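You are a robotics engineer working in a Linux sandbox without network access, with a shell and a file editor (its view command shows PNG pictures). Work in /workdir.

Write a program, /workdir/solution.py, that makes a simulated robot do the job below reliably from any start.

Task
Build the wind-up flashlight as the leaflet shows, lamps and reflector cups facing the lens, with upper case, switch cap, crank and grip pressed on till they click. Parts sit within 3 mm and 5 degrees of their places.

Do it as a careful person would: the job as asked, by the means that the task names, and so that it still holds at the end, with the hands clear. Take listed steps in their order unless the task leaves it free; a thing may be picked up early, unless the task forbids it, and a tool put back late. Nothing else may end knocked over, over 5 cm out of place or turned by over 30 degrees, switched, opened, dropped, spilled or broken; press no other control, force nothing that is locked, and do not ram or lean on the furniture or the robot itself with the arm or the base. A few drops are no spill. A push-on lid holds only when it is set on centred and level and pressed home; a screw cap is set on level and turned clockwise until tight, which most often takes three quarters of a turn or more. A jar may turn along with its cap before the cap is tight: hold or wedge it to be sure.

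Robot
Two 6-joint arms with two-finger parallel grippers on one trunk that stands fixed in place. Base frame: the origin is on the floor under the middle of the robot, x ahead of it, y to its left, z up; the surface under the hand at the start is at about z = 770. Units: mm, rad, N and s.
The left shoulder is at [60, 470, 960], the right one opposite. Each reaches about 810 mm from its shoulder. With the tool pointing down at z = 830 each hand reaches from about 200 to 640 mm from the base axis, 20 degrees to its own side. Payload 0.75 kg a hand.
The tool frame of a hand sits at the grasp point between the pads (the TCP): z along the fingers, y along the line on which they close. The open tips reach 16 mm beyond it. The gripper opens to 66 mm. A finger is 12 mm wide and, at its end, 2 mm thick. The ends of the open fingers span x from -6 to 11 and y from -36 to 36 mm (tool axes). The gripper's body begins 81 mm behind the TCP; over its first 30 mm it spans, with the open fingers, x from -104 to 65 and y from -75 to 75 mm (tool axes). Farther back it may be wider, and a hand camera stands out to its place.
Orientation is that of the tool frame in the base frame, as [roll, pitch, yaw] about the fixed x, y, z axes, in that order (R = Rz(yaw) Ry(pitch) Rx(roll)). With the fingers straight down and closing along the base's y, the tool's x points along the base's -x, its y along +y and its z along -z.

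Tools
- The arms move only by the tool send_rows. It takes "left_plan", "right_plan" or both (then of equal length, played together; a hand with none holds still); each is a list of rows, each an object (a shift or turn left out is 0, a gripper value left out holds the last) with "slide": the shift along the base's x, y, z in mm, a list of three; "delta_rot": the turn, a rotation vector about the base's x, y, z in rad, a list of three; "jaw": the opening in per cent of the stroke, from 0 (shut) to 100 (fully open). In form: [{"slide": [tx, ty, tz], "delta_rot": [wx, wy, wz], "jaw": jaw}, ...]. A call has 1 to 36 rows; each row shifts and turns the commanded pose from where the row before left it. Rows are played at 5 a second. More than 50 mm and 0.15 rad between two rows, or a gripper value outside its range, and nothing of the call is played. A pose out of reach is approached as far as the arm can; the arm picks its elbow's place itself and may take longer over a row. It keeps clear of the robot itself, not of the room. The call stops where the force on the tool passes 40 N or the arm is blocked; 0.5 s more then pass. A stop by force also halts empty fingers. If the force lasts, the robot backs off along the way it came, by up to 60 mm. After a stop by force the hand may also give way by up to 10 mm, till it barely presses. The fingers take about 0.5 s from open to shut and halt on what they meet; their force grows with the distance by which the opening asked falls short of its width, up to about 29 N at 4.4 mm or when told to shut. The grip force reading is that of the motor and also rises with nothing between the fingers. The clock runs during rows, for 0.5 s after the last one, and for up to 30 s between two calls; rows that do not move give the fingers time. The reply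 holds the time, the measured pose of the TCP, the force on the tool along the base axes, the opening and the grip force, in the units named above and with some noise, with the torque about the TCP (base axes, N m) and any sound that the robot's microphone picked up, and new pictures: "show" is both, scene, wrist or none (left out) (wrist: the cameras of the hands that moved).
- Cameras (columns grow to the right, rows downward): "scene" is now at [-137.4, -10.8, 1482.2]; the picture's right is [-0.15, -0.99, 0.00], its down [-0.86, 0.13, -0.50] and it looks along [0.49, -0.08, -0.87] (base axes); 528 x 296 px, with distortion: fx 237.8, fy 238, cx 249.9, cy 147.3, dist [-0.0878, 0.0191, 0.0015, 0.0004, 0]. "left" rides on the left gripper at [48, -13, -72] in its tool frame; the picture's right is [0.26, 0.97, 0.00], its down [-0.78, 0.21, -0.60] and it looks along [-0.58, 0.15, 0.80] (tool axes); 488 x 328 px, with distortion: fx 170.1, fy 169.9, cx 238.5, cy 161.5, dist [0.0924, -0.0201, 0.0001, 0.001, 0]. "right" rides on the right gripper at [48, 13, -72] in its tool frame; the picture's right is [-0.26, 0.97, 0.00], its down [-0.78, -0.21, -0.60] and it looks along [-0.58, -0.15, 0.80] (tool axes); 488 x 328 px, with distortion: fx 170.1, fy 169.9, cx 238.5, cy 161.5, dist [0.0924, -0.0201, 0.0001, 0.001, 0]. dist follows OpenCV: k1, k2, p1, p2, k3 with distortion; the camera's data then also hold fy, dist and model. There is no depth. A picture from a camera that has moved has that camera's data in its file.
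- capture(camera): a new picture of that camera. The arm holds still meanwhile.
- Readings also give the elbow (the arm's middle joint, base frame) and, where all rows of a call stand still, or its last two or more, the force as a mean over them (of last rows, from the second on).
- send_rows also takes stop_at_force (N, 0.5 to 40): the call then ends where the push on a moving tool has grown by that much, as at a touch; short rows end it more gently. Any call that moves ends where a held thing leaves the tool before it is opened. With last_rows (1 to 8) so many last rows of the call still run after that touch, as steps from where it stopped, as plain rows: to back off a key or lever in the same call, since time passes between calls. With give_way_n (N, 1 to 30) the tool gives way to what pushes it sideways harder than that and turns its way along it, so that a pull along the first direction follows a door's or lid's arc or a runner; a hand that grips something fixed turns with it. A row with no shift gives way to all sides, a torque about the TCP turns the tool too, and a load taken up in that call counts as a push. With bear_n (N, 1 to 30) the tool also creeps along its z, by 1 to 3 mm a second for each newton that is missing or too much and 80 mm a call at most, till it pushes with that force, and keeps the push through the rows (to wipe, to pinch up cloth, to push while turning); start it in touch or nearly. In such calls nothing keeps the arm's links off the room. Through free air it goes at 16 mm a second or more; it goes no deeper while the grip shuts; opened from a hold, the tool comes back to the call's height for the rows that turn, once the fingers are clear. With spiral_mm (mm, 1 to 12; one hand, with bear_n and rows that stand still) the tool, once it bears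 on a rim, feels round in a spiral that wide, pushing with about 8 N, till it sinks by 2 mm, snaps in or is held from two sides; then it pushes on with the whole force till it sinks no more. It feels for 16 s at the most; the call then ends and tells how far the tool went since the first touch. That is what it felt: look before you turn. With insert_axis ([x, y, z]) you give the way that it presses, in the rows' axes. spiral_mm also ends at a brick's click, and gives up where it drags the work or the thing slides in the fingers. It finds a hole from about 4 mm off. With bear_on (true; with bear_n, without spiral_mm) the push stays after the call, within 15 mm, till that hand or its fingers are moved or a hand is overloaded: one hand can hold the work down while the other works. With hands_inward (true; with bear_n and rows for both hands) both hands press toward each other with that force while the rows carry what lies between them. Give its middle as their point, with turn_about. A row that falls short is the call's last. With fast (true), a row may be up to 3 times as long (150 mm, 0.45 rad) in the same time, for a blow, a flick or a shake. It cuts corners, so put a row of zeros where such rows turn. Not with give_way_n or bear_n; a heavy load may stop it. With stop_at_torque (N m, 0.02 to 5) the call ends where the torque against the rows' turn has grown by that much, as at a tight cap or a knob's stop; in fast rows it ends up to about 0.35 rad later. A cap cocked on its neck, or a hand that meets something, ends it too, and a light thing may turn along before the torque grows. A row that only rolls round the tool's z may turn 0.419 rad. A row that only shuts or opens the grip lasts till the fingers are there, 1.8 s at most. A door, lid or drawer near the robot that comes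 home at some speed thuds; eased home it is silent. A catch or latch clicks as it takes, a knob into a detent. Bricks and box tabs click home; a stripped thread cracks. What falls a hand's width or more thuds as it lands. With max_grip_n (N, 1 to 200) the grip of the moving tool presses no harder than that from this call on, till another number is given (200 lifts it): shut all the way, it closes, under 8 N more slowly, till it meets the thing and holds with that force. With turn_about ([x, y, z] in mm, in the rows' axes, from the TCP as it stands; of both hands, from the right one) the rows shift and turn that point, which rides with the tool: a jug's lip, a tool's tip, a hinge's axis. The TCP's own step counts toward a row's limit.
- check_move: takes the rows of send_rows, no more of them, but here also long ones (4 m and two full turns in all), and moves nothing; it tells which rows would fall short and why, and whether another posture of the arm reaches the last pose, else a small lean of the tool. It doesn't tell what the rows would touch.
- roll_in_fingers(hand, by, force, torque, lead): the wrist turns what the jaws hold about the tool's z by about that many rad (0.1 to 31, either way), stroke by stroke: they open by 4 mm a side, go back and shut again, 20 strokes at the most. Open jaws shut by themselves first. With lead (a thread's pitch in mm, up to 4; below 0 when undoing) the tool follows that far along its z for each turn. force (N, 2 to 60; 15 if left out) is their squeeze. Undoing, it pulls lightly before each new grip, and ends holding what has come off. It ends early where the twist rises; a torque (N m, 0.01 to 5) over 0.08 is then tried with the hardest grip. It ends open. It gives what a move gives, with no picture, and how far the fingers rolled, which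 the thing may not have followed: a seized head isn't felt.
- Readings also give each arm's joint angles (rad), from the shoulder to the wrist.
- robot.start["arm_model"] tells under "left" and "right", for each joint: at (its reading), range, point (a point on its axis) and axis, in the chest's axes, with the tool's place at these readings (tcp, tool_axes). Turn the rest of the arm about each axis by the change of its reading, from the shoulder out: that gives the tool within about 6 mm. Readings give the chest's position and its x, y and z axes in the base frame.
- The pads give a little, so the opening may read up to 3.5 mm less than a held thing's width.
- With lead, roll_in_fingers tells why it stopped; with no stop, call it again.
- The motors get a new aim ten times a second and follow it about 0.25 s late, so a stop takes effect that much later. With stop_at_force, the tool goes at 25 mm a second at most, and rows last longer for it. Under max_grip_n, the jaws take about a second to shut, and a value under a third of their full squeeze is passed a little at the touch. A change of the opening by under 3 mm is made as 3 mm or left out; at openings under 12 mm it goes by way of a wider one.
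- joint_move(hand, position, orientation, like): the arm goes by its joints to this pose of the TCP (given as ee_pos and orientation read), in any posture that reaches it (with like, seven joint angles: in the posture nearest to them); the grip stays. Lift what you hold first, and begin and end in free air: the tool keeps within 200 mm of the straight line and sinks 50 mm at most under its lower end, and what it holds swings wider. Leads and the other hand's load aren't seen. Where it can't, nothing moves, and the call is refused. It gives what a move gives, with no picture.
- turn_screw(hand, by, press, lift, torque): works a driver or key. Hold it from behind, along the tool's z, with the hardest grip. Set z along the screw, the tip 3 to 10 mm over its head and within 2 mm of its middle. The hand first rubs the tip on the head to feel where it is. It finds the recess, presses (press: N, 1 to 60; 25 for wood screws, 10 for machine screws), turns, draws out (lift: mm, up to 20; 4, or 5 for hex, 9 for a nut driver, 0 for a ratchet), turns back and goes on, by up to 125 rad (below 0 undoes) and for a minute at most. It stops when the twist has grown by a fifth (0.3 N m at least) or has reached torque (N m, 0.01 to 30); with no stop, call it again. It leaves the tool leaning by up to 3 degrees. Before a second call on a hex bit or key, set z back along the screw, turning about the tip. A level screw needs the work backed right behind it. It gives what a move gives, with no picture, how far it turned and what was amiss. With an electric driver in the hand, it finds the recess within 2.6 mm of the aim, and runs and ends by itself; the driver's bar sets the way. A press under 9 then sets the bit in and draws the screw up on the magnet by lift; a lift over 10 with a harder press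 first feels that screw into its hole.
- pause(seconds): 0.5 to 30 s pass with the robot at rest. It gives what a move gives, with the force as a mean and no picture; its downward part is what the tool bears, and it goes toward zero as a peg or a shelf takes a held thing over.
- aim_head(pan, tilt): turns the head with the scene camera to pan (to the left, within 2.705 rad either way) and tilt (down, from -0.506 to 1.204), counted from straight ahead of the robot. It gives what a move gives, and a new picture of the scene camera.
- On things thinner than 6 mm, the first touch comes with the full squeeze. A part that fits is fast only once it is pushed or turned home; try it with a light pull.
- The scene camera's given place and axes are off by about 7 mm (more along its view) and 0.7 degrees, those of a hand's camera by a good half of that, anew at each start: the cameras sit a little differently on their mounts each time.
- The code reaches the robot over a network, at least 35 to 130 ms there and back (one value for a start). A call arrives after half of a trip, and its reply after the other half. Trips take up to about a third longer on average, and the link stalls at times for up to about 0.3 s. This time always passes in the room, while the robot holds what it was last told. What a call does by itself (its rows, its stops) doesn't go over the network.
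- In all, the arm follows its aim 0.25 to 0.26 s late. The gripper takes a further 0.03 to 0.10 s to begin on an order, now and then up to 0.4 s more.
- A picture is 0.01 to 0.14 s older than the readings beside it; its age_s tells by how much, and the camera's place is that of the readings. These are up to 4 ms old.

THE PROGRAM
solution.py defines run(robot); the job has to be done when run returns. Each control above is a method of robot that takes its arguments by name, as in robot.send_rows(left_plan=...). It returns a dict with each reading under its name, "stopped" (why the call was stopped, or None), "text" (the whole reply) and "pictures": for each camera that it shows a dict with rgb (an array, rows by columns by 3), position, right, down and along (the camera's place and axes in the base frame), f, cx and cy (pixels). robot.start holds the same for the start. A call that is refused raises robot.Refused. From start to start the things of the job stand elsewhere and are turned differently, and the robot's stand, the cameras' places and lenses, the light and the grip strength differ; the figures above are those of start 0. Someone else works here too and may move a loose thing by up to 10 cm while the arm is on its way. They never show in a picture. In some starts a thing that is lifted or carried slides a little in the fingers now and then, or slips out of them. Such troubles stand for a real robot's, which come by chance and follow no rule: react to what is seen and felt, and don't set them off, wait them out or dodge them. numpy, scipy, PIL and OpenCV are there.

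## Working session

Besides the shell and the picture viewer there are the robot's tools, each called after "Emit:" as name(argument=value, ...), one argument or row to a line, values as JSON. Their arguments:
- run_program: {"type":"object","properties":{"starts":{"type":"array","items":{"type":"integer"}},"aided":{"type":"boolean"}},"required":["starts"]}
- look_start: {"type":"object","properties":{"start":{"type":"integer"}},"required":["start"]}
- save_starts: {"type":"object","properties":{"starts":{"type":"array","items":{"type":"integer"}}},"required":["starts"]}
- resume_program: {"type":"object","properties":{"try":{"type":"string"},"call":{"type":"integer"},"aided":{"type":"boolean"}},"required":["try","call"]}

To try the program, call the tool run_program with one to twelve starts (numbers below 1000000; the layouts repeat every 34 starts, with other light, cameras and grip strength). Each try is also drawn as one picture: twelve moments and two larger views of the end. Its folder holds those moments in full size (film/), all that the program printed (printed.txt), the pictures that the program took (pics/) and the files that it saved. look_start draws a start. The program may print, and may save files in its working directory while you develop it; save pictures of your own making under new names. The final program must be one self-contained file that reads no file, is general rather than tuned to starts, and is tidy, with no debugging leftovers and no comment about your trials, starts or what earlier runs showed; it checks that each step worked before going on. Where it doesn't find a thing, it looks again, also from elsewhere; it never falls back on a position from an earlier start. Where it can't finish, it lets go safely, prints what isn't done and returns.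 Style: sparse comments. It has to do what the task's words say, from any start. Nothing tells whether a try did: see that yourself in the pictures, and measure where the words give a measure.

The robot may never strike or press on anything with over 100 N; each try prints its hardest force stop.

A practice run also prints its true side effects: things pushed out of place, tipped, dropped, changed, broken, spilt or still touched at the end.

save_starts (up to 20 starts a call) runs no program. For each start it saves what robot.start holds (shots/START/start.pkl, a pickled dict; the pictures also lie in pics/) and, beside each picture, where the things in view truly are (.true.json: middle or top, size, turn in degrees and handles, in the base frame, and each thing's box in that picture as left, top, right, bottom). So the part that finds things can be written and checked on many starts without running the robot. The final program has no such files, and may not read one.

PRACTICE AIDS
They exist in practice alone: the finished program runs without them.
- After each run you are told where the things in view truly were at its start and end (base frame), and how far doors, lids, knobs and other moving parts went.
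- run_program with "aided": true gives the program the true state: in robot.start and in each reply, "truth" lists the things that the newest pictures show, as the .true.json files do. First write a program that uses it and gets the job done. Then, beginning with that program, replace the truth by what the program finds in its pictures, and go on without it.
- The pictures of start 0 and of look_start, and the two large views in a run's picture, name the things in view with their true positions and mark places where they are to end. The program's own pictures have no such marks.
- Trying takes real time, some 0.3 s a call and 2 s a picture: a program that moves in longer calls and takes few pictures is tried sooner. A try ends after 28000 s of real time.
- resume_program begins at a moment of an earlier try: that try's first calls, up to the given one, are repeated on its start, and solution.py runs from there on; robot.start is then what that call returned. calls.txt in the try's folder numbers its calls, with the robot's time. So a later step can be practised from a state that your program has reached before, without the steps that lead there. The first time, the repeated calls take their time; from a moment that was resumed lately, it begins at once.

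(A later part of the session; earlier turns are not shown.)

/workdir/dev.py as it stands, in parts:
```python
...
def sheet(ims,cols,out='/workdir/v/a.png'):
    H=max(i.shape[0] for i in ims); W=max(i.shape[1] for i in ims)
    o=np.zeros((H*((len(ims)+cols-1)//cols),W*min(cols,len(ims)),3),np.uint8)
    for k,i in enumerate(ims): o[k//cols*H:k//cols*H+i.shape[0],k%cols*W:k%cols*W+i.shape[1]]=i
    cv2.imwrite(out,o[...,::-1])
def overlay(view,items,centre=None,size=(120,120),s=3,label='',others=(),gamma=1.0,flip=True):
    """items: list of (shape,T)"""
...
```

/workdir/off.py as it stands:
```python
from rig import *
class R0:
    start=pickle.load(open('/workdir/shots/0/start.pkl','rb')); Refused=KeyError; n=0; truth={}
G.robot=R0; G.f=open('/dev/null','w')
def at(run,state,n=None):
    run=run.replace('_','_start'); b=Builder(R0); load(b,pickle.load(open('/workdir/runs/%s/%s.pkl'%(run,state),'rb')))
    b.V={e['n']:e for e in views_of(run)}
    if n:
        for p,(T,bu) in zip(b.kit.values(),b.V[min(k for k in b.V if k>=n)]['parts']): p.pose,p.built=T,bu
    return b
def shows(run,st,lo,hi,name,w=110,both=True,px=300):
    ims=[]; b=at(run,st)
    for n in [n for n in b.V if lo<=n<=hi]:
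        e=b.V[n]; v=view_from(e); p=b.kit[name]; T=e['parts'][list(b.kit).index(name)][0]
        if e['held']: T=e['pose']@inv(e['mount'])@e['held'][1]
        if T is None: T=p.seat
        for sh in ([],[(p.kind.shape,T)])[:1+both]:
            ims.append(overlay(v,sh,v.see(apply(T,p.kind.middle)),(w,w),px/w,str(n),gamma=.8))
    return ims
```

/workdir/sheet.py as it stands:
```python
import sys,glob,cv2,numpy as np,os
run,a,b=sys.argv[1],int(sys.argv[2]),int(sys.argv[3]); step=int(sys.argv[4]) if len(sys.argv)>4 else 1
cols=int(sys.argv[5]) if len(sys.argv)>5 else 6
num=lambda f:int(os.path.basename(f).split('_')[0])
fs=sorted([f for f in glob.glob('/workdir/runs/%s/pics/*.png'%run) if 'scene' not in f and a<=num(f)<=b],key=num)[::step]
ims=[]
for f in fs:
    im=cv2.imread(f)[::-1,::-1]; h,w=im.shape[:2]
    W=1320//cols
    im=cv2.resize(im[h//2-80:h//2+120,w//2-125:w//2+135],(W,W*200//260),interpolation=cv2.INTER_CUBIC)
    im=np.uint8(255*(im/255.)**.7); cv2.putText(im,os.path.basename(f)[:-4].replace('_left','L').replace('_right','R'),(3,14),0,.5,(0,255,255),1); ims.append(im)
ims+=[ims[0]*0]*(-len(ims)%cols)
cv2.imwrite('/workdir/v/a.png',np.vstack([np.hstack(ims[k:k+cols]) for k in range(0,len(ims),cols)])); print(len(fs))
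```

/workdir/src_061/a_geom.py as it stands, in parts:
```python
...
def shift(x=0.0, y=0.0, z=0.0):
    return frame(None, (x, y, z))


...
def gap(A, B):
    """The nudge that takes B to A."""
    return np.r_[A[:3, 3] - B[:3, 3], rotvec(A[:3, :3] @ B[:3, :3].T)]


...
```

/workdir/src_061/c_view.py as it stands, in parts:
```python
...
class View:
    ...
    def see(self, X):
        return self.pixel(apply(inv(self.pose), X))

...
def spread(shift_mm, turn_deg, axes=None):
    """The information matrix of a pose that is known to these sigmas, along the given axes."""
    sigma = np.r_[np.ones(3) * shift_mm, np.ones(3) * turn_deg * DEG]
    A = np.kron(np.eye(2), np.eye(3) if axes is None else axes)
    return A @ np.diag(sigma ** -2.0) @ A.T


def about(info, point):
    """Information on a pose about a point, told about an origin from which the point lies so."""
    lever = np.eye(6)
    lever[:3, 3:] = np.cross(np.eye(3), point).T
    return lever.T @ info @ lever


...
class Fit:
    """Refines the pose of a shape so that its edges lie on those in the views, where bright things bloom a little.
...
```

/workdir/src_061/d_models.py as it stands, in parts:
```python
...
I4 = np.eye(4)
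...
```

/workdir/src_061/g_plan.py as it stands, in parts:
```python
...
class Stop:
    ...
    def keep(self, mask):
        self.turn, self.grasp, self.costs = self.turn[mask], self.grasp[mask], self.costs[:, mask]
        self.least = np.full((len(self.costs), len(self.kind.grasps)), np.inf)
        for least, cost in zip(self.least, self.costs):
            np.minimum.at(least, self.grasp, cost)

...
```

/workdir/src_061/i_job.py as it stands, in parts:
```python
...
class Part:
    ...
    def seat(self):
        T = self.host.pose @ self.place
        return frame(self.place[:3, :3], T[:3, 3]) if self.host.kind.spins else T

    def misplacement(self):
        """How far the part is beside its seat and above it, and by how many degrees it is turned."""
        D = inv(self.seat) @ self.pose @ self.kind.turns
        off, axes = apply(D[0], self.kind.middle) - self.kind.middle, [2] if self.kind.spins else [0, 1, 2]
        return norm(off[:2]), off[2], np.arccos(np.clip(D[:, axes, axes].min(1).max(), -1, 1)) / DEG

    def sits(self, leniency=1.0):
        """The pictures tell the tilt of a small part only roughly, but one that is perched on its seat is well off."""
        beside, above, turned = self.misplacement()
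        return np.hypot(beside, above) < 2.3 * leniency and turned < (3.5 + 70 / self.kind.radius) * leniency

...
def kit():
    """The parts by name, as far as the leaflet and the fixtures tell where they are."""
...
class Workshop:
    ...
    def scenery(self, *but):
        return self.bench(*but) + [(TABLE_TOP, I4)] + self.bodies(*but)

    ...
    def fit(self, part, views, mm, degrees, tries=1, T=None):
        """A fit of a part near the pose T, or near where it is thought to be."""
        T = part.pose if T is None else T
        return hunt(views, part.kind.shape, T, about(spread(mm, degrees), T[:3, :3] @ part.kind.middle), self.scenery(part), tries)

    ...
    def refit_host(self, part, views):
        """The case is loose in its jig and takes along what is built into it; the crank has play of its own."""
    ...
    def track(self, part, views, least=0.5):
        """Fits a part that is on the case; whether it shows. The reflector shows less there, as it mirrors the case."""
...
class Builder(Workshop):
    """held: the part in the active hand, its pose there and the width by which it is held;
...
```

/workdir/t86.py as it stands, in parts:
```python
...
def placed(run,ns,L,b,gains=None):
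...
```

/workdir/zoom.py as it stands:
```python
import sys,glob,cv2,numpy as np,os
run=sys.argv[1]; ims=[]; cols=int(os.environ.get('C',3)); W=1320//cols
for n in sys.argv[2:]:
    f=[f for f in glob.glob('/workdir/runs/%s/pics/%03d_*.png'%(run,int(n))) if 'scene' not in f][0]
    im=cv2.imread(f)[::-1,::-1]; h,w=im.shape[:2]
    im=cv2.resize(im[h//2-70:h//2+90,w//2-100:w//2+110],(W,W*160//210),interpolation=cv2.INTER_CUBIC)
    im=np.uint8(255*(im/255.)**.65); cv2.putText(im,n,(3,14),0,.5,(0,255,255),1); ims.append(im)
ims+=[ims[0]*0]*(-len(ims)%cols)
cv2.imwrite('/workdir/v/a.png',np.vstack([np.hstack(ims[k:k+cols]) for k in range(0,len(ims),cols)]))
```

Emit:
run_program(
  starts=[344,348,352,359,360,361,362,365,366,368,371],
)

```text
start 344: the program ran to its end; ended at 2147 s after 1069 calls; force stops 0; side effects: none; picture: runs/061_start344/film.png
truly, at the start (base frame, mm): dynamo middle [261.0, -120.0, 791.0], turned 149.0 degrees; storage cell middle [269.0, 132.0, 789.0], turned -135.0 degrees; storage cell middle [453.0, 299.0, 789.0], turned 163.0 degrees; small gear middle [391.0, 241.0, 788.0], turned -73.0 degrees; middle gear middle [486.0, 157.0, 781.0], turned 17.0 degrees; drive gear middle [324.0, 157.0, 792.0], turned -25.0 degrees; lamp board middle [420.0, -115.0, 794.0], turned -90.0 degrees; triple reflector middle [364.0, -150.0, 794.0], turned -16.0 degrees; front lens middle [420.0, -175.0, 794.0], turned -90.0 degrees; upper case middle [310.0, 20.0, 792.0], turned -90.0 degrees; switch cap middle [419.0, -226.0, 783.0], turned -145.0 degrees; winding crank middle [344.0, -268.0, 783.0], turned -79.0 degrees; crank grip middle [325.0, -80.0, 786.0], turned 43.0 degrees; flat battery box middle [558.0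, -185.0, 791.0], turned -81.0 degrees; assembly board middle [360.0, 20.0, 779.0], turned -90.0 degrees; lower case middle [420.0, 20.0, 796.0], turned -90.0 degrees
truly, at the end (base frame, mm): upper case middle [420.0, 21.0, 812.0], turned -90.0 degrees; switch cap middle [420.0, -31.0, 824.0], turned -123.0 degrees; winding crank middle [424.0, -22.0, 832.0], turned 97.0 degrees; crank grip middle [427.0, -50.0, 843.0], turned -17.0 degrees; dead battery middle [298.0, 475.0, 798.0], turned 147.0 degrees; new white battery middle [262.0, 430.0, 798.0], turned 147.0 degrees; new white battery middle [262.0, 475.0, 798.0], turned 147.0 degrees; dead battery middle [298.0, 520.0, 798.0], turned 147.0 degrees; new white battery middle [262.0, 520.0, 798.0], turned 147.0 degrees; battery stand middle [280.0, 475.0, 781.0], turned -90.0 degrees; untested alkaline battery middle [542.0, -356.0, 779.0], turned 17.0 degrees; test battery box middle [542.0, -330.0, 791.0], turned -95.0 degrees; untested alkaline battery middle [539.0, -317.0, 779.0], turned 157.0 degrees; rechargeable battery middle [561.0, -499.0, 779.0], turned -14.0 degrees; rechargeable battery box middle [575.0, -466.0, 791.0], turned -104.0 degrees; rechargeable battery middle [578.0, -441.0, 779.0], turned -38.0 degrees
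truly, parts that move: test key slides from 0 (shut) to 2 (open) mm: -0 at the start, -0 to -0 on the way, -0 at the end
The flashlight is built.

start 348: the program ran to its end; ended at 1912 s after 1009 calls; force stops 0; side effects: none; picture: runs/061_start348/film.png
truly, at the start (base frame, mm): dynamo middle [632.0, 148.0, 782.0], turned 57.0 degrees; storage cell middle [504.0, 122.0, 789.0], turned -38.0 degrees; storage cell middle [532.0, 332.0, 780.0], turned 49.0 degrees; small gear middle [527.0, 204.0, 788.0], turned 30.0 degrees; middle gear middle [481.0, 315.0, 781.0], turned 165.0 degrees; drive gear middle [431.0, 250.0, 792.0], turned 65.0 degrees; lamp board middle [570.0, -115.0, 794.0], turned -90.0 degrees; triple reflector middle [403.0, -237.0, 794.0], turned 172.0 degrees; front lens middle [570.0, -175.0, 794.0], turned -90.0 degrees; upper case middle [460.0, 20.0, 792.0], turned -90.0 degrees; switch cap middle [509.0, -77.0, 783.0], turned 102.0 degrees; winding crank middle [480.0, -219.0, 786.0], turned 170.0 degrees; crank grip middle [542.0, -276.0, 777.0], turned -109.0 degrees; assembly board middle [510.0, 20.0, 779.0], turned -90.0 degrees; lower case middle [570.0, 20.0, 796.0], turned -90.0 degrees; battery stand middle [430.0, 475.0, 781.0], turned -90.0 degrees
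truly, at the end (base frame, mm): upper case middle [571.0, 21.0, 812.0], turned -88.0 degrees; switch cap middle [573.0, -31.0, 824.0], turned 57.0 degrees; winding crank middle [572.0, -22.0, 833.0], turned 93.0 degrees; crank grip middle [573.0, -50.0, 843.0], turned -38.0 degrees; battery stand middle [430.0, 475.0, 781.0], turned -90.0 degrees; test battery box middle [692.0, -330.0, 791.0], turned -95.0 degrees
truly, parts that move: test key slides from 0 (shut) to 2 (open) mm: -0 at the start, -0 to -0 on the way, -0 at the end
The flashlight is built.

start 352: the program ran to its end; ended at 2206 s after 1127 calls; force stops 0; side effects: none; picture: runs/061_start352/film.png
truly, at the start (base frame, mm): dynamo middle [483.0, -39.0, 791.0], turned -178.0 degrees; storage cell middle [419.0, -10.0, 789.0], turned -50.0 degrees; storage cell middle [589.0, 198.0, 789.0], turned -2.0 degrees; small gear middle [549.0, 248.0, 779.0], turned 150.0 degrees; middle gear middle [411.0, 181.0, 786.0], turned 155.0 degrees; drive gear middle [554.0, 61.0, 792.0], turned -135.0 degrees; lamp board middle [570.0, -215.0, 794.0], turned -90.0 degrees; triple reflector middle [634.0, -51.0, 785.0], turned 10.0 degrees; front lens middle [570.0, -275.0, 794.0], turned -90.0 degrees; upper case middle [451.0, -145.0, 792.0], turned -48.0 degrees; switch cap middle [617.0, -371.0, 774.0], turned 172.0 degrees; winding crank middle [644.0, -232.0, 779.0], turned -88.0 degrees; crank grip middle [469.0, -280.0, 786.0], turned -24.0 degrees; assembly board middle [510.0, -80.0, 779.0], turned -90.0 degrees; lower case middle [570.0, -80.0, 796.0], turned -90.0 degrees; new white battery middle [412.0, 330.0, 798.0], turned 147.0 degrees
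truly, at the end (base frame, mm): drive gear middle [569.0, -98.0, 818.0], turned -154.0 degrees; upper case middle [569.0, -80.0, 812.0], turned -91.0 degrees; winding crank middle [567.0, -123.0, 833.0], turned 85.0 degrees; battery stand middle [430.0, 375.0, 781.0], turned -90.0 degrees
truly, parts that move: grey torch zoom head slides from 0 (shut) to 14 (open) mm: 0 at the start, 0 to 0 on the way, 0 at the end; test key slides from 0 (shut) to 2 (open) mm: -0 at the start, -0 to -0 on the way, -0 at the end
The flashlight is built.

start 359: the program ran to its end; ended at 2226 s after 1073 calls; force stops 0; side effects: none; picture: runs/061_start359/film.png
truly, at the start (base frame, mm): dynamo middle [514.0, 215.0, 791.0], turned 46.0 degrees; storage cell middle [304.0, 164.0, 789.0], turned 116.0 degrees; storage cell middle [471.0, 256.0, 789.0], turned -141.0 degrees; small gear middle [422.0, 235.0, 788.0], turned -120.0 degrees; middle gear middle [534.0, 157.0, 782.0], turned -74.0 degrees; drive gear middle [303.0, 256.0, 792.0], turned 11.0 degrees; lamp board middle [470.0, -65.0, 794.0], turned -90.0 degrees; triple reflector middle [548.0, -178.0, 776.0], turned 37.0 degrees; front lens middle [470.0, -125.0, 794.0], turned -90.0 degrees; upper case middle [360.0, 70.0, 792.0], turned -90.0 degrees; switch cap middle [435.0, -101.0, 783.0], turned 42.0 degrees; winding crank middle [336.0, -112.0, 786.0], turned 115.0 degrees; crank grip middle [480.0, -90.0, 786.0], turned -21.0 degrees; assembly board middle [410.0, 70.0, 779.0], turned -90.0 degrees; lower case middle [470.0, 70.0, 796.0], turned -90.0 degrees; flat battery box middle [608.0, -135.0, 791.0], turned -81.0 degrees
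truly, at the end (base frame, mm): upper case middle [471.0, 69.0, 812.0], turned -90.0 degrees; switch cap middle [471.0, 17.0, 824.0], turned 70.0 degrees; winding crank middle [469.0, 25.0, 833.0], turned 88.0 degrees; crank grip middle [468.0, -3.0, 843.0], turned -73.0 degrees; new white battery middle [312.0, 480.0, 798.0], turned 147.0 degrees; dead battery middle [348.0, 480.0, 798.0], turned 147.0 degrees; new white battery middle [312.0, 525.0, 798.0], turned 147.0 degrees; dead battery middle [348.0, 525.0, 798.0], turned 147.0 degrees; battery stand middle [330.0, 525.0, 781.0], turned -90.0 degrees; new white battery middle [312.0, 570.0, 798.0], turned 147.0 degrees; dead battery middle [348.0, 570.0, 798.0], turned 147.0 degrees; untested alkaline battery middle [592.0, -306.0, 779.0], turned 17.0 degrees; rechargeable battery box middle [625.0, -416.0, 791.0], turned -104.0 degrees; sponge middle [615.0, -530.0, 786.0]; rechargeable battery middle [626.0, -440.0, 779.0], turned 168.0 degrees; test battery box middle [592.0, -280.0, 791.0], turned -95.0 degrees
truly, parts that move: test key slides from 0 (shut) to 2 (open) mm: -0 at the start, -0 to -0 on the way, -0 at the end
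The flashlight is built.

start 360: the program ran to its end; ended at 2247 s after 1109 calls; force stops 0; side effects: none; picture: runs/061_start360/film.png
truly, at the start (base frame, mm): dynamo middle [534.0, -128.0, 782.0], turned -151.0 degrees; storage cell middle [414.0, -15.0, 789.0], turned 101.0 degrees; storage cell middle [495.0, 254.0, 780.0], turned -11.0 degrees; small gear middle [499.0, 186.0, 788.0], turned 79.0 degrees; middle gear middle [517.0, 46.0, 786.0], turned -152.0 degrees; drive gear middle [416.0, 64.0, 792.0], turned -176.0 degrees; lamp board middle [470.0, -215.0, 794.0], turned -90.0 degrees; triple reflector middle [419.0, -188.0, 794.0], turned 1.0 degrees; front lens middle [470.0, -275.0, 794.0], turned -90.0 degrees; upper case middle [362.0, -104.0, 792.0], turned -90.0 degrees; switch cap middle [329.0, -236.0, 783.0], turned 25.0 degrees; winding crank middle [287.0, -63.0, 777.0], turned 87.0 degrees; crank grip middle [516.0, -187.0, 786.0], turned 109.0 degrees; assembly board middle [410.0, -80.0, 779.0], turned -90.0 degrees; dead battery middle [348.0, 330.0, 798.0], turned 147.0 degrees; new white battery middle [312.0, 330.0, 798.0], turned 147.0 degrees
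truly, at the end (base frame, mm): dynamo middle [467.0, -29.0, 795.0], turned -141.0 degrees; storage cell middle [482.0, -115.0, 793.0], turned 45.0 degrees; small gear middle [467.0, -49.0, 805.0], turned 33.0 degrees; middle gear middle [467.0, -73.0, 808.0], turned -138.0 degrees; drive gear middle [467.0, -100.0, 818.0], turned 171.0 degrees; lamp board middle [467.0, -131.0, 798.0], turned -91.0 degrees; triple reflector middle [467.0, -142.0, 798.0], turned -90.0 degrees; front lens middle [467.0, -152.0, 798.0], turned -90.0 degrees; upper case middle [467.0, -81.0, 812.0], turned -90.0 degrees; switch cap middle [467.0, -133.0, 824.0], turned 18.0 degrees; winding crank middle [468.0, -125.0, 833.0], turned 92.0 degrees; crank grip middle [469.0, -153.0, 843.0], turned 148.0 degrees; battery stand middle [330.0, 375.0, 781.0], turned -90.0 degrees; test battery box middle [592.0, -430.0, 791.0], turned -95.0 degrees; untested alkaline battery middle [589.0, -417.0, 779.0], turned 157.0 degrees; untested alkaline battery middle [592.0, -456.0, 779.0], turned 17.0 degrees
truly, parts that move: test key slides from 0 (shut) to 2 (open) mm: -0 at the start, -0 to -0 on the way, -0 at the end
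lens: the lens does not find its seat
The flashlight is built.

start 361: the program ran to its end; ended at 2006 s after 993 calls; force stops 0; side effects: none; picture: runs/061_start361/film.png
truly, at the start (base frame, mm): dynamo middle [480.0, -255.0, 786.0], turned 82.0 degrees; storage cell middle [328.0, 213.0, 780.0], turned 82.0 degrees; storage cell middle [377.0, 177.0, 789.0], turned -36.0 degrees; small gear middle [451.0, 106.0, 788.0], turned 35.0 degrees; middle gear middle [265.0, 83.0, 786.0], turned -6.0 degrees; drive gear middle [322.0, 91.0, 792.0], turned -177.0 degrees; lamp board middle [420.0, -215.0, 794.0], turned -90.0 degrees; triple reflector middle [368.0, -243.0, 794.0], turned -110.0 degrees; front lens middle [420.0, -275.0, 794.0], turned -90.0 degrees; upper case middle [307.0, -60.0, 792.0], turned -119.0 degrees; switch cap middle [432.0, -374.0, 774.0], turned 153.0 degrees; winding crank middle [326.0, -342.0, 786.0], turned -46.0 degrees; crank grip middle [442.0, -340.0, 786.0], turned 162.0 degrees; lower case middle [420.0, -80.0, 796.0], turned -90.0 degrees; assembly board middle [360.0, -80.0, 779.0], turned -90.0 degrees; flashlight leaflet middle [622.0, 60.0, 903.0], turned -90.0 degrees
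truly, at the end (base frame, mm): dynamo middle [420.0, -28.0, 795.0], turned 90.0 degrees; small gear middle [421.0, -47.0, 805.0], turned 31.0 degrees; drive gear middle [421.0, -97.0, 818.0], turned 168.0 degrees; triple reflector middle [421.0, -139.0, 798.0], turned -90.0 degrees; front lens middle [421.0, -150.0, 798.0], turned -89.0 degrees; upper case middle [421.0, -79.0, 812.0], turned -89.0 degrees; switch cap middle [421.0, -131.0, 824.0], turned 123.0 degrees; winding crank middle [423.0, -122.0, 833.0], turned 95.0 degrees; crank grip middle [426.0, -150.0, 843.0], turned 141.0 degrees; battery stand middle [280.0, 375.0, 781.0], turned -90.0 degrees; test battery box middle [542.0, -430.0, 791.0], turned -95.0 degrees; untested alkaline battery middle [539.0, -417.0, 779.0], turned 157.0 degrees; untested alkaline battery middle [542.0, -456.0, 779.0], turned 17.0 degrees; untested alkaline battery middle [550.0, -395.0, 779.0], turned -3.0 degrees; rechargeable battery middle [578.0, -541.0, 779.0], turned -38.0 degrees; flat battery box middle [558.0, -285.0, 791.0], turned -81.0 degrees
truly, parts that move: test key slides from 0 (shut) to 2 (open) mm: -0 at the start, -0 to -0 on the way, -0 at the end
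The flashlight is built.

start 362: the program ran to its end; ended at 1943 s after 936 calls; force stops 0; side effects: none; picture: runs/061_start362/film.png
truly, at the start (base frame, mm): dynamo middle [289.0, -20.0, 786.0], turned -89.0 degrees; storage cell middle [530.0, 168.0, 780.0], turned -36.0 degrees; storage cell middle [415.0, 227.0, 789.0], turned -84.0 degrees; small gear middle [509.0, 240.0, 788.0], turned 15.0 degrees; middle gear middle [304.0, 195.0, 786.0], turned -67.0 degrees; drive gear middle [398.0, 161.0, 792.0], turned 147.0 degrees; lamp board middle [470.0, -165.0, 794.0], turned -90.0 degrees; triple reflector middle [546.0, -280.0, 776.0], turned -11.0 degrees; front lens middle [470.0, -225.0, 794.0], turned -90.0 degrees; upper case middle [360.0, -30.0, 792.0], turned -90.0 degrees; switch cap middle [325.0, -162.0, 783.0], turned -64.0 degrees; winding crank middle [394.0, -214.0, 786.0], turned 70.0 degrees; crank grip middle [330.0, -265.0, 786.0], turned -26.0 degrees; assembly board middle [410.0, -30.0, 779.0], turned -90.0 degrees; lower case middle [470.0, -30.0, 796.0], turned -90.0 degrees; flat battery box middle [608.0, -235.0, 791.0], turned -81.0 degrees
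truly, at the end (base frame, mm): dynamo middle [471.0, 23.0, 795.0], turned -2.0 degrees; storage cell middle [485.0, -63.0, 793.0], turned -101.0 degrees; storage cell middle [455.0, -63.0, 793.0], turned 93.0 degrees; small gear middle [471.0, 2.0, 805.0], turned 31.0 degrees; middle gear middle [470.0, -21.0, 808.0], turned 85.0 degrees; drive gear middle [471.0, -48.0, 818.0], turned -92.0 degrees; lamp board middle [471.0, -80.0, 798.0], turned -90.0 degrees; triple reflector middle [470.0, -90.0, 798.0], turned -90.0 degrees; front lens middle [470.0, -100.0, 798.0], turned -90.0 degrees; upper case middle [471.0, -30.0, 812.0], turned -90.0 degrees; switch cap middle [471.0, -82.0, 824.0], turned -80.0 degrees; winding crank middle [471.0, -73.0, 833.0], turned 89.0 degrees; battery stand middle [330.0, 425.0, 781.0], turned -90.0 degrees; untested alkaline battery middle [592.0, -406.0, 779.0], turned 17.0 degrees; test battery box middle [592.0, -380.0, 791.0], turned -95.0 degrees; untested alkaline battery middle [589.0, -367.0, 779.0], turned 157.0 degrees
truly, parts that move: test key slides from 0 (shut) to 2 (open) mm: -0 at the start, -0 to -0 on the way, -0 at the end
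The flashlight is built.

start 365: the program ran to its end; ended at 2210 s after 1096 calls; force stops 0; side effects: none; picture: runs/061_start365/film.png
truly, at the start (base frame, mm): dynamo middle [312.0, 85.0, 791.0], turned -73.0 degrees; storage cell middle [511.0, 180.0, 789.0], turned 98.0 degrees; storage cell middle [432.0, 167.0, 789.0], turned 83.0 degrees; small gear middle [426.0, 253.0, 779.0], turned 143.0 degrees; middle gear middle [531.0, 78.0, 782.0], turned 179.0 degrees; drive gear middle [334.0, 210.0, 789.0], turned -70.0 degrees; lamp board middle [470.0, -215.0, 794.0], turned -90.0 degrees; triple reflector middle [399.0, -351.0, 794.0], turned -58.0 degrees; front lens middle [470.0, -275.0, 794.0], turned -90.0 degrees; upper case middle [382.0, 13.0, 792.0], turned -97.0 degrees; switch cap middle [508.0, -189.0, 783.0], turned -113.0 degrees; winding crank middle [335.0, -360.0, 784.0], turned -64.0 degrees; crank grip middle [536.0, -342.0, 777.0], turned 85.0 degrees; assembly board middle [410.0, -80.0, 779.0], turned -90.0 degrees; lower case middle [470.0, -80.0, 796.0], turned -90.0 degrees; dead battery middle [348.0, 330.0, 798.0], turned 147.0 degrees
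truly, at the end (base frame, mm): dynamo middle [471.0, -27.0, 795.0], turned -64.0 degrees; storage cell middle [455.0, -113.0, 793.0], turned 57.0 degrees; small gear middle [470.0, -47.0, 805.0], turned -39.0 degrees; middle gear middle [470.0, -71.0, 808.0], turned 128.0 degrees; drive gear middle [471.0, -98.0, 818.0], turned 165.0 degrees; lamp board middle [471.0, -129.0, 798.0], turned -90.0 degrees; triple reflector middle [471.0, -140.0, 798.0], turned -90.0 degrees; upper case middle [471.0, -79.0, 812.0], turned -90.0 degrees; winding crank middle [472.0, -122.0, 833.0], turned 93.0 degrees; new white battery middle [312.0, 420.0, 798.0], turned 147.0 degrees; dead battery middle [348.0, 420.0, 798.0], turned 147.0 degrees; new white battery middle [312.0, 375.0, 798.0], turned 147.0 degrees; dead battery middle [348.0, 375.0, 798.0], turned 147.0 degrees; new white battery middle [312.0, 330.0, 798.0], turned 147.0 degrees; battery stand middle [330.0, 375.0, 781.0], turned -90.0 degrees; dead battery middle [348.0, 330.0, 798.0], turned 147.0 degrees
truly, parts that move: test key slides from 0 (shut) to 2 (open) mm: -0 at the start, -0 to -0 on the way, -0 at the end
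dynamo: the dynamo is no longer there
dynamo: the dynamo is no longer there
The flashlight is built.

start 366: the program ran to its end; ended at 1726 s after 849 calls; force stops 0; side effects: none; picture: runs/061_start366/film.png
truly, at the start (base frame, mm): dynamo middle [297.0, 240.0, 791.0], turned 47.0 degrees; storage cell middle [253.0, 221.0, 789.0], turned -46.0 degrees; storage cell middle [365.0, 200.0, 789.0], turned -46.0 degrees; small gear middle [415.0, 266.0, 779.0], turned 8.0 degrees; middle gear middle [267.0, 92.0, 786.0], turned 129.0 degrees; drive gear middle [480.0, 149.0, 789.0], turned 166.0 degrees; lamp board middle [420.0, -165.0, 794.0], turned -90.0 degrees; triple reflector middle [271.0, -239.0, 794.0], turned -28.0 degrees; front lens middle [420.0, -225.0, 794.0], turned -90.0 degrees; upper case middle [310.0, -30.0, 792.0], turned -90.0 degrees; switch cap middle [273.0, -161.0, 783.0], turned -141.0 degrees; winding crank middle [331.0, -160.0, 786.0], turned -64.0 degrees; crank grip middle [372.0, -251.0, 786.0], turned 169.0 degrees; assembly board middle [360.0, -30.0, 779.0], turned -90.0 degrees; lower case middle [420.0, -30.0, 796.0], turned -90.0 degrees; flat battery box middle [558.0, -235.0, 791.0], turned -81.0 degrees
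truly, at the end (base frame, mm): dynamo middle [421.0, 25.0, 795.0], turned 133.0 degrees; storage cell middle [405.0, -61.0, 793.0], turned 132.0 degrees; storage cell middle [436.0, -61.0, 793.0], turned 146.0 degrees; small gear middle [421.0, 5.0, 805.0], turned -55.0 degrees; middle gear middle [420.0, -19.0, 808.0], turned 112.0 degrees; drive gear middle [420.0, -46.0, 818.0], turned 126.0 degrees; lamp board middle [421.0, -77.0, 798.0], turned -90.0 degrees; triple reflector middle [421.0, -87.0, 798.0], turned -90.0 degrees; front lens middle [421.0, -98.0, 798.0], turned -90.0 degrees; upper case middle [420.0, -27.0, 812.0], turned -90.0 degrees; winding crank middle [421.0, -71.0, 833.0], turned 92.0 degrees; crank grip middle [422.0, -98.0, 843.0], turned 151.0 degrees; battery stand middle [280.0, 425.0, 781.0], turned -90.0 degrees; untested alkaline battery middle [542.0, -406.0, 779.0], turned 17.0 degrees; test battery box middle [542.0, -380.0, 791.0], turned -95.0 degrees; untested alkaline battery middle [539.0, -367.0, 779.0], turned 157.0 degrees
truly, parts that move: test key slides from 0 (shut) to 2 (open) mm: -0 at the start, -0 to -0 on the way, -0 at the end
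The flashlight is built.

start 368: the program ran to its end; ended at 3966 s after 1618 calls; force stops 0; side effects: none; picture: runs/061_start368/film.png
truly, at the start (base frame, mm): dynamo middle [352.0, 249.0, 791.0], turned -153.0 degrees; storage cell middle [454.0, 247.0, 789.0], turned 56.0 degrees; storage cell middle [518.0, 149.0, 789.0], turned -4.0 degrees; small gear middle [553.0, 294.0, 779.0], turned 30.0 degrees; middle gear middle [391.0, 103.0, 786.0], turned -144.0 degrees; drive gear middle [386.0, 171.0, 792.0], turned -157.0 degrees; lamp board middle [520.0, -165.0, 794.0], turned -90.0 degrees; triple reflector middle [555.0, -326.0, 791.0], turned -37.0 degrees; front lens middle [520.0, -225.0, 794.0], turned -90.0 degrees; upper case middle [410.0, -30.0, 792.0], turned -90.0 degrees; switch cap middle [444.0, -240.0, 783.0], turned -55.0 degrees; winding crank middle [362.0, -208.0, 786.0], turned 81.0 degrees; crank grip middle [497.0, -197.0, 786.0], turned -80.0 degrees; new white battery middle [362.0, 380.0, 798.0], turned 147.0 degrees; dead battery middle [398.0, 380.0, 798.0], turned 147.0 degrees; assembly board middle [460.0, -30.0, 779.0], turned -90.0 degrees
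truly, at the end (base frame, mm): storage cell middle [504.0, -64.0, 793.0], turned 55.0 degrees; small gear middle [519.0, 2.0, 805.0], turned 66.0 degrees; middle gear middle [519.0, -22.0, 808.0], turned -151.0 degrees; drive gear middle [519.0, -48.0, 818.0], turned -21.0 degrees; lamp board middle [519.0, -80.0, 798.0], turned -90.0 degrees; triple reflector middle [519.0, -91.0, 798.0], turned -90.0 degrees; front lens middle [529.0, -226.0, 789.0], turned 174.0 degrees; upper case middle [519.0, -30.0, 812.0], turned -91.0 degrees; switch cap middle [519.0, -82.0, 824.0], turned -91.0 degrees; winding crank middle [522.0, -73.0, 833.0], turned 96.0 degrees; crank grip middle [525.0, -101.0, 843.0], turned -101.0 degrees; new white battery middle [362.0, 425.0, 798.0], turned 147.0 degrees; new white battery middle [362.0, 470.0, 798.0], turned 147.0 degrees; new white battery middle [362.0, 380.0, 798.0], turned 147.0 degrees; dead battery middle [398.0, 425.0, 798.0], turned 147.0 degrees; dead battery middle [398.0, 470.0, 798.0], turned 147.0 degrees
truly, parts that move: test key slides from 0 (shut) to 2 (open) mm: -0 at the start, -0 to -0 on the way, -0 at the end
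upper case: the hand does not get there
reflector: the hand does not get there
The flashlight is built.

start 371: the program ran to its end; ended at 1712 s after 848 calls; force stops 0; side effects: none; picture: runs/061_start371/film.png
truly, at the start (base frame, mm): dynamo middle [483.0, 17.0, 782.0], turned 120.0 degrees; storage cell middle [351.0, 363.0, 780.0], turned 6.0 degrees; storage cell middle [443.0, 282.0, 789.0], turned 149.0 degrees; small gear middle [374.0, 277.0, 788.0], turned -52.0 degrees; middle gear middle [343.0, 197.0, 786.0], turned 44.0 degrees; drive gear middle [476.0, 195.0, 790.0], turned -156.0 degrees; lamp board middle [420.0, -65.0, 794.0], turned -90.0 degrees; triple reflector middle [358.0, -82.0, 794.0], turned -92.0 degrees; front lens middle [420.0, -125.0, 794.0], turned -90.0 degrees; upper case middle [310.0, 70.0, 792.0], turned -90.0 degrees; switch cap middle [366.0, 42.0, 783.0], turned -109.0 degrees; winding crank middle [300.0, -201.0, 785.0], turned 126.0 degrees; crank grip middle [362.0, -122.0, 786.0], turned -21.0 degrees; assembly board middle [360.0, 70.0, 779.0], turned -90.0 degrees; lower case middle [420.0, 70.0, 796.0], turned -90.0 degrees; flashlight leaflet middle [623.0, 181.0, 903.0], turned -91.0 degrees
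truly, at the end (base frame, mm): upper case middle [421.0, 71.0, 812.0], turned -90.0 degrees; switch cap middle [421.0, 19.0, 824.0], turned -126.0 degrees; winding crank middle [425.0, 28.0, 832.0], turned 96.0 degrees; crank grip middle [428.0, 0.0, 843.0], turned 156.0 degrees; dead battery middle [298.0, 480.0, 798.0], turned 147.0 degrees; new white battery middle [262.0, 480.0, 798.0], turned 147.0 degrees; dead battery middle [298.0, 525.0, 798.0], turned 147.0 degrees; new white battery middle [262.0, 525.0, 798.0], turned 147.0 degrees; battery stand middle [280.0, 525.0, 781.0], turned -90.0 degrees; dead battery middle [298.0, 570.0, 798.0], turned 147.0 degrees; new white battery middle [262.0, 570.0, 798.0], turned 147.0 degrees; untested alkaline battery middle [542.0, -306.0, 779.0], turned 17.0 degrees; rechargeable battery box middle [575.0, -416.0, 791.0], turned -104.0 degrees; rechargeable battery middle [576.0, -440.0, 779.0], turned 168.0 degrees; sponge middle [565.0, -530.0, 786.0]; test battery box middle [542.0, -280.0, 791.0], turned -95.0 degrees
The flashlight is built.
```

```bash
cd /workdir; ls runs/061_start368/pics | grep png | sed 's/_.*//' | sort -n | tr '\n' ' ' | cut -c 600-2400; python3 sheet.py 061_start368 560 900 1 9
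```

```text
 710 713 715 733 735 738 740 742 760 762 764 784 786 789 792 794 812 814 817 819 821 837 839 841 867 869 872 875 877 893 895 898 901 903 919 921 923 942 944 973 975 978 981 984 986 988 990 992 994 996 998 1001 1004 1006 1009 1011 1013 1015 1017 1019 1021 1023 1026 1029 1031 1034 1036 1038 1040 1042 1044 1047 1049 1051 1054 1056 1059 1062 1066 1068 1070 1072 1074 1076 1078 1080 1082 1085 1087 1089 1091 1093 1095 1098 1100 1102 1105 1107 1110 1112 1114 1117 1120 1122 1125 1128 1130 1133 1136 1138 1141 1144 1146 1149 1151 1153 1156 1158 1161 1164 1167 1169 1172 1174 1176 1178 1180 1182 1184 1187 1189 1191 1194 1196 1198 1200 1202 1206 1208 1210 1213 1215 1217 1220 1222 1224 1227 1230 1232 1235 1237 1239 1243 1245 1247 1250 1253 1255 1258 1260 1262 1265 1267 1269 1272 1274 1276 1280 1283 1286 1288 1291 1293 1295 1297 1299 1302 1305 1307 1309 1311 1313 1315 1317 1319 1321 1323 1325 1328 1331 1333 1336 1338 1340 1353 1355 1374 1376 1379 1382 1384 1387 1390 1392 1410 1412 1455 1457 1460 1462 1464 1467 1469 1471 1483 1485 1505 1507 1510 1513 1515 1518 1520 1522 1524 1526 1528 1543 1545 1560 1562 1565 1567 1569 1585 1587 1610 1612 1616 1618 1620 1623 1625 1627 1630 1633 1635 1650 1652 1679 1681 1684 1686 1688 1691 
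64
```

View /workdir/v/a.png

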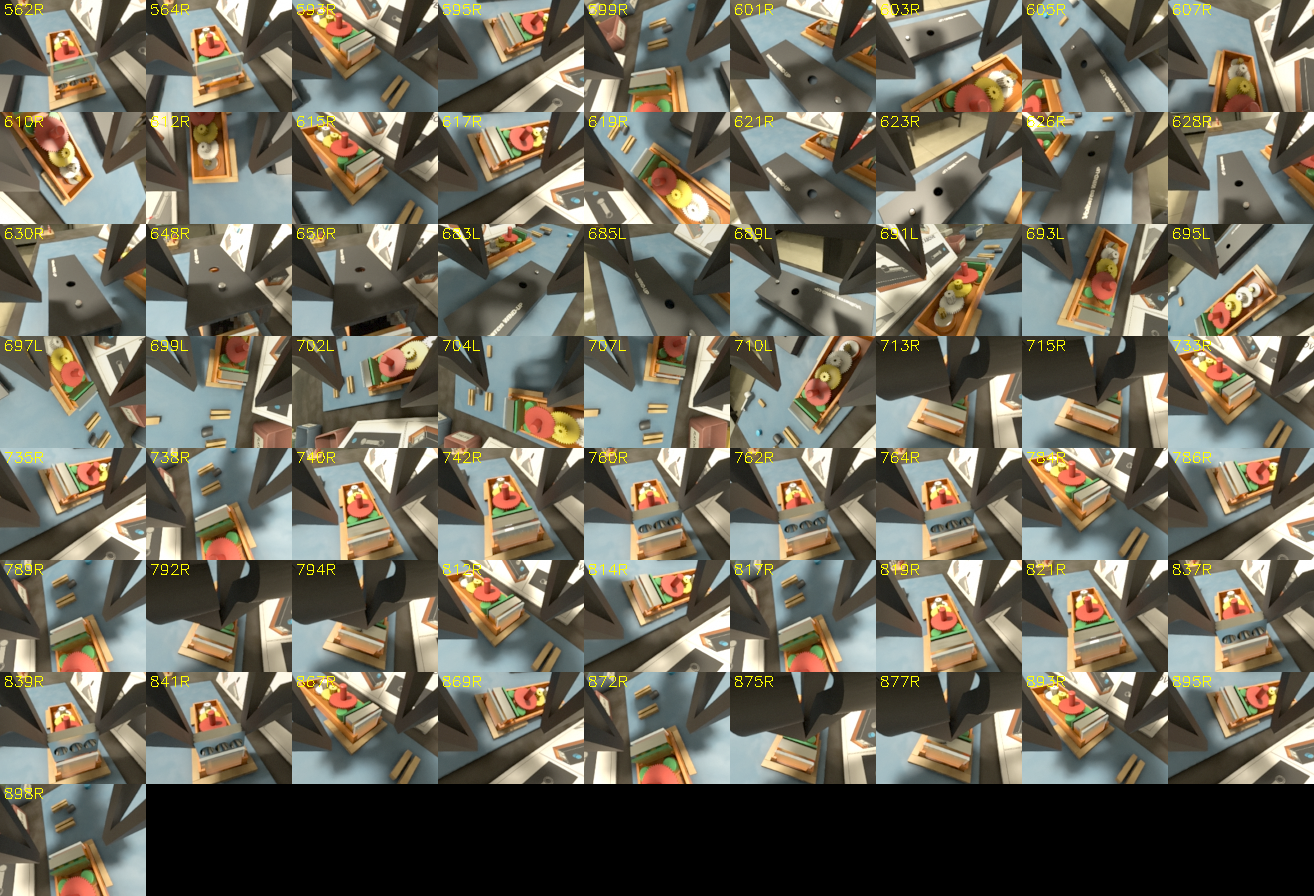

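```bash
cd /workdir; python3 sheet.py 061_start368 900 1460 2 10; cp v/a.png v/b.png; C=4 python3 zoom.py 061_start368 699 735 786 814 869 895 903 923 944 973 975 978
```

```text
89
```

View /workdir/v/a.png

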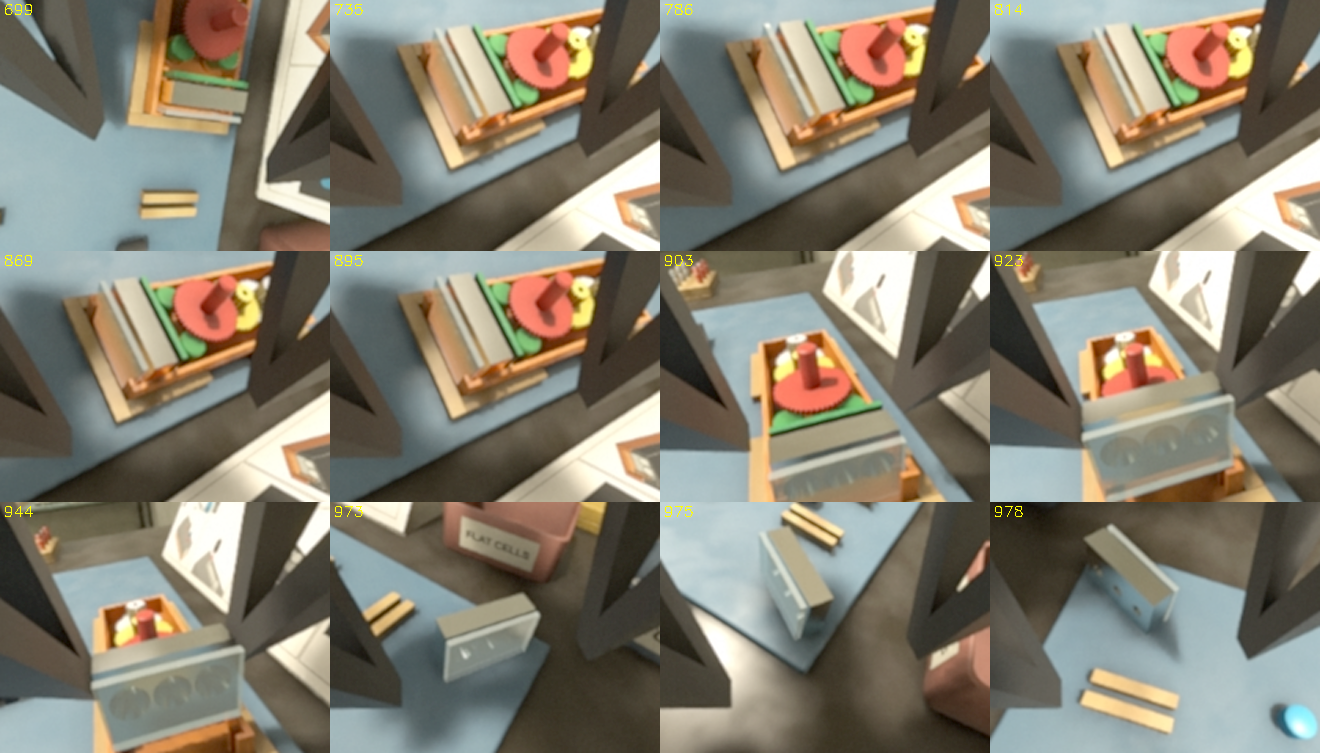

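View /workdir/v/b.png

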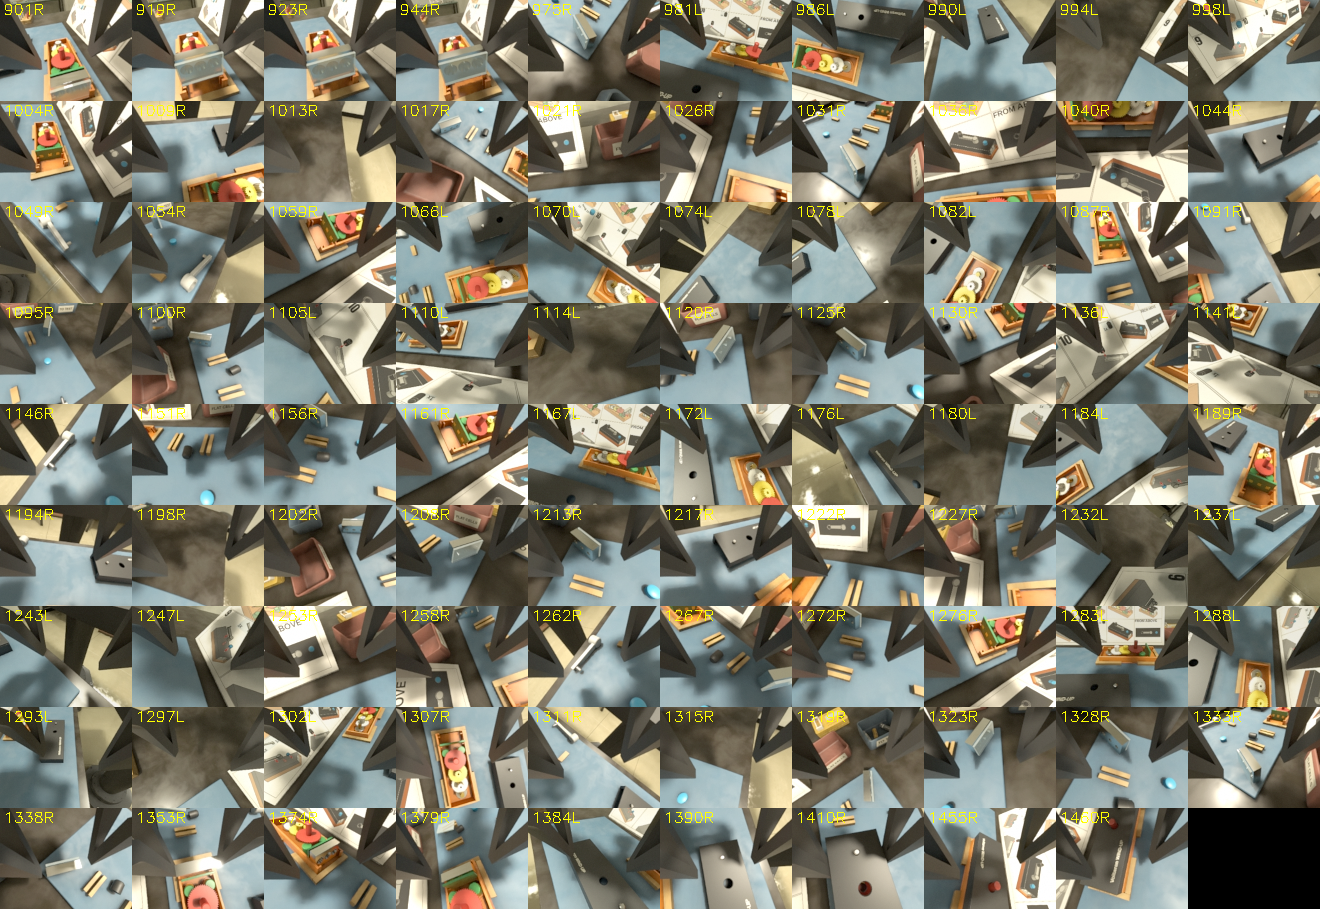

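```bash
cd /workdir; cat > t90.py <<'E'
from t86 import *
import sys
run=sys.argv[1]; L=int(run.split('start')[1])%34; sets=eval(sys.argv[2])
b=Builder(R0)
def reset():
    b.kit['lower case'].pose=I4
    for p in b.parts[:9]: p.pose=p.seat; p.built=True
reset(); p=b.kit['reflector']; ims=[]; keep={}
import io,contextlib
for ns in sets:
    reset()
    with contextlib.redirect_stdout(io.StringIO()) as o: V=placed(run,ns,L,b)
    keep[tuple(ns)]=[(v.pose,v.gains) for v in V]
    print(ns,o.getvalue().replace('bench','').replace('\n',';'))
    b.refit_host(p,V)
    info=about(spread([.8,.8,1.5],2.5),p.kind.middle)
    for name,f in ('plain',Fit(V,p.kind.shape,p.pose,info,b.scenery(p))),('narrow',b.fit(p,V,[.8,.8,1.5],2.5,2)),('wide',b.fit(p,V,[3,3,4],10,16)),('astray',b.fit(p,V,[8,5,6],25,96)):
        q=copy(p); q.pose=f.T
        print('   %-7s %.3f n%d'%(name,f.support,f.count),f1(gap(f.T@shift(*p.kind.middle),p.seat@shift(*p.kind.middle))*U),'mis',f1(q.misplacement()),q.sits())
    print('   track',b.track(p,V),f1(p.misplacement()),p.sits())
    for n,v in zip(ns,V): ims.append(overlay(v,[(p.kind.shape,p.pose)],v.see(p.centre),(110,110),2,str(n),gamma=.8))
sheet(ims,6,'v/a.png'); pickle.dump(keep,open('v%s.pkl'%run[-3:],'wb'))
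E
python3 t90.py 061_start368 "[[615,617,619],[697,699,702],[704,707,710],[733,735,738],[784,786,789],[812,814,817],[867,869,872],[893,895,898]]"
```

```text
[615, 617, 619]  0.28 0.31; 0.18 0.20; 0.23 0.22;
   plain   0.257 n242 -1.0,-0.0,-0.0,0.4,-1.9,0.4 mis 1.0,-0.0,1.9 True
   narrow  0.232 n321 -1.1,-0.1,-0.0,0.2,-1.9,-0.1 mis 1.1,-0.0,1.9 True
   wide    0.275 n370 -2.8,-0.1,0.0,0.1,5.8,-0.1 mis 2.8,0.0,5.8 False
   astray  0.264 n388 -3.1,-0.1,0.2,0.1,7.1,-0.0 mis 3.1,0.2,7.1 False
   track True 1.0,0.0,1.9 True
[697, 699, 702]  0.36 0.34; 0.40 0.40; 0.18 0.20;
   plain   0.198 n224 -0.4,0.3,1.9,0.1,-1.1,-0.2 mis 0.5,1.9,1.1 True
   narrow  0.208 n224 -0.4,0.3,1.9,0.1,-1.1,-0.3 mis 0.5,1.9,1.1 True
   wide    0.211 n228 -0.1,-0.4,3.4,-1.1,-2.4,-0.3 mis 0.4,3.4,2.7 False
   astray  0.192 n241 -0.4,-0.5,3.3,-0.9,-0.8,-0.0 mis 0.7,3.3,1.2 False
   track True 0.5,1.8,1.0 True
[704, 707, 710]  0.41 0.39; 0.40 0.38; 0.18 0.24;
   plain   0.137 n229 0.5,0.1,2.0,-0.1,0.9,-0.1 mis 0.5,2.0,0.9 True
   narrow  0.176 n253 0.2,-0.2,2.4,-0.4,-0.1,-0.5 mis 0.3,2.4,0.7 False
   wide    0.250 n259 -0.8,-1.1,3.9,-0.1,0.8,0.4 mis 1.3,3.9,0.9 False
   astray  0.180 n268 3.3,0.4,1.7,-0.6,-9.5,-0.3 mis 3.3,1.7,9.5 False
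   track True 0.3,2.4,0.7 False
[733, 735, 738]  0.33 0.34; 0.22 0.22; 0.31 0.34;
   plain   0.230 n260 0.3,-0.3,2.2,0.1,0.9,0.2 mis 0.4,2.2,0.9 True
   narrow  0.221 n263 0.3,-0.3,2.2,0.1,0.9,0.2 mis 0.4,2.2,0.9 True
   wide    0.230 n262 0.0,-0.6,2.6,0.1,2.5,0.2 mis 0.6,2.6,2.5 False
   astray  0.236 n266 -0.0,-0.7,2.7,0.2,2.7,0.2 mis 0.7,2.7,2.7 False
   track True 0.4,2.2,1.0 True
[784, 786, 789]  0.31 0.34; 0.21 0.23; 0.30 0.32;
   plain   0.196 n272 0.6,0.0,2.8,-0.3,1.1,0.0 mis 0.6,2.8,1.1 False
   narrow  0.162 n285 0.7,0.0,2.8,-0.3,1.0,0.0 mis 0.7,2.8,1.1 False
   wide    0.156 n312 1.0,2.4,3.0,0.1,0.2,0.3 mis 2.6,3.0,0.4 False
   astray  0.235 n284 -1.6,0.8,0.3,1.1,2.8,-1.0 mis 1.8,0.3,3.0 True
   track True 0.8,2.7,1.3 False
[812, 814, 817]  0.30 0.32; 0.21 0.20; 0.30 0.31;
   plain   0.224 n259 0.9,-0.1,2.4,0.2,1.4,0.6 mis 0.9,2.4,1.6 False
   narrow  0.206 n264 0.9,-0.1,2.4,0.2,1.5,0.6 mis 0.9,2.4,1.6 False
   wide    0.193 n272 0.9,-1.2,2.7,0.6,1.7,0.5 mis 1.5,2.7,1.8 False
   astray  0.202 n285 0.9,-1.7,2.7,0.4,1.8,0.6 mis 1.9,2.7,1.9 False
   track True 1.0,2.3,1.8 False
[867, 869, 872]  0.34 0.35; 0.21 0.22; 0.30 0.31;
   plain   0.205 n272 0.5,0.3,2.4,-0.1,0.9,0.2 mis 0.6,2.4,1.0 False
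   narrow  0.201 n271 0.5,0.3,2.4,-0.1,0.9,0.2 mis 0.6,2.4,1.0 False
   wide    0.208 n274 0.3,0.3,2.8,-0.2,1.9,0.1 mis 0.5,2.8,1.9 False
   astray  0.203 n274 0.3,0.3,2.8,-0.1,2.0,0.1 mis 0.4,2.8,2.0 False
   track True 0.7,2.4,1.1 False
[893, 895, 898]  0.31 0.32; 0.21 0.23; 0.32 0.33;
   plain   0.210 n261 0.6,0.1,2.4,0.0,1.2,0.4 mis 0.6,2.4,1.3 False
   narrow  0.209 n260 0.6,0.1,2.4,0.0,1.2,0.4 mis 0.6,2.4,1.3 False
   wide    0.201 n262 0.5,0.1,2.8,0.1,2.3,0.4 mis 0.5,2.8,2.3 False
   astray  0.188 n268 0.5,0.2,2.8,0.1,2.3,0.4 mis 0.5,2.8,2.3 False
   track True 0.8,2.4,1.5 False
```

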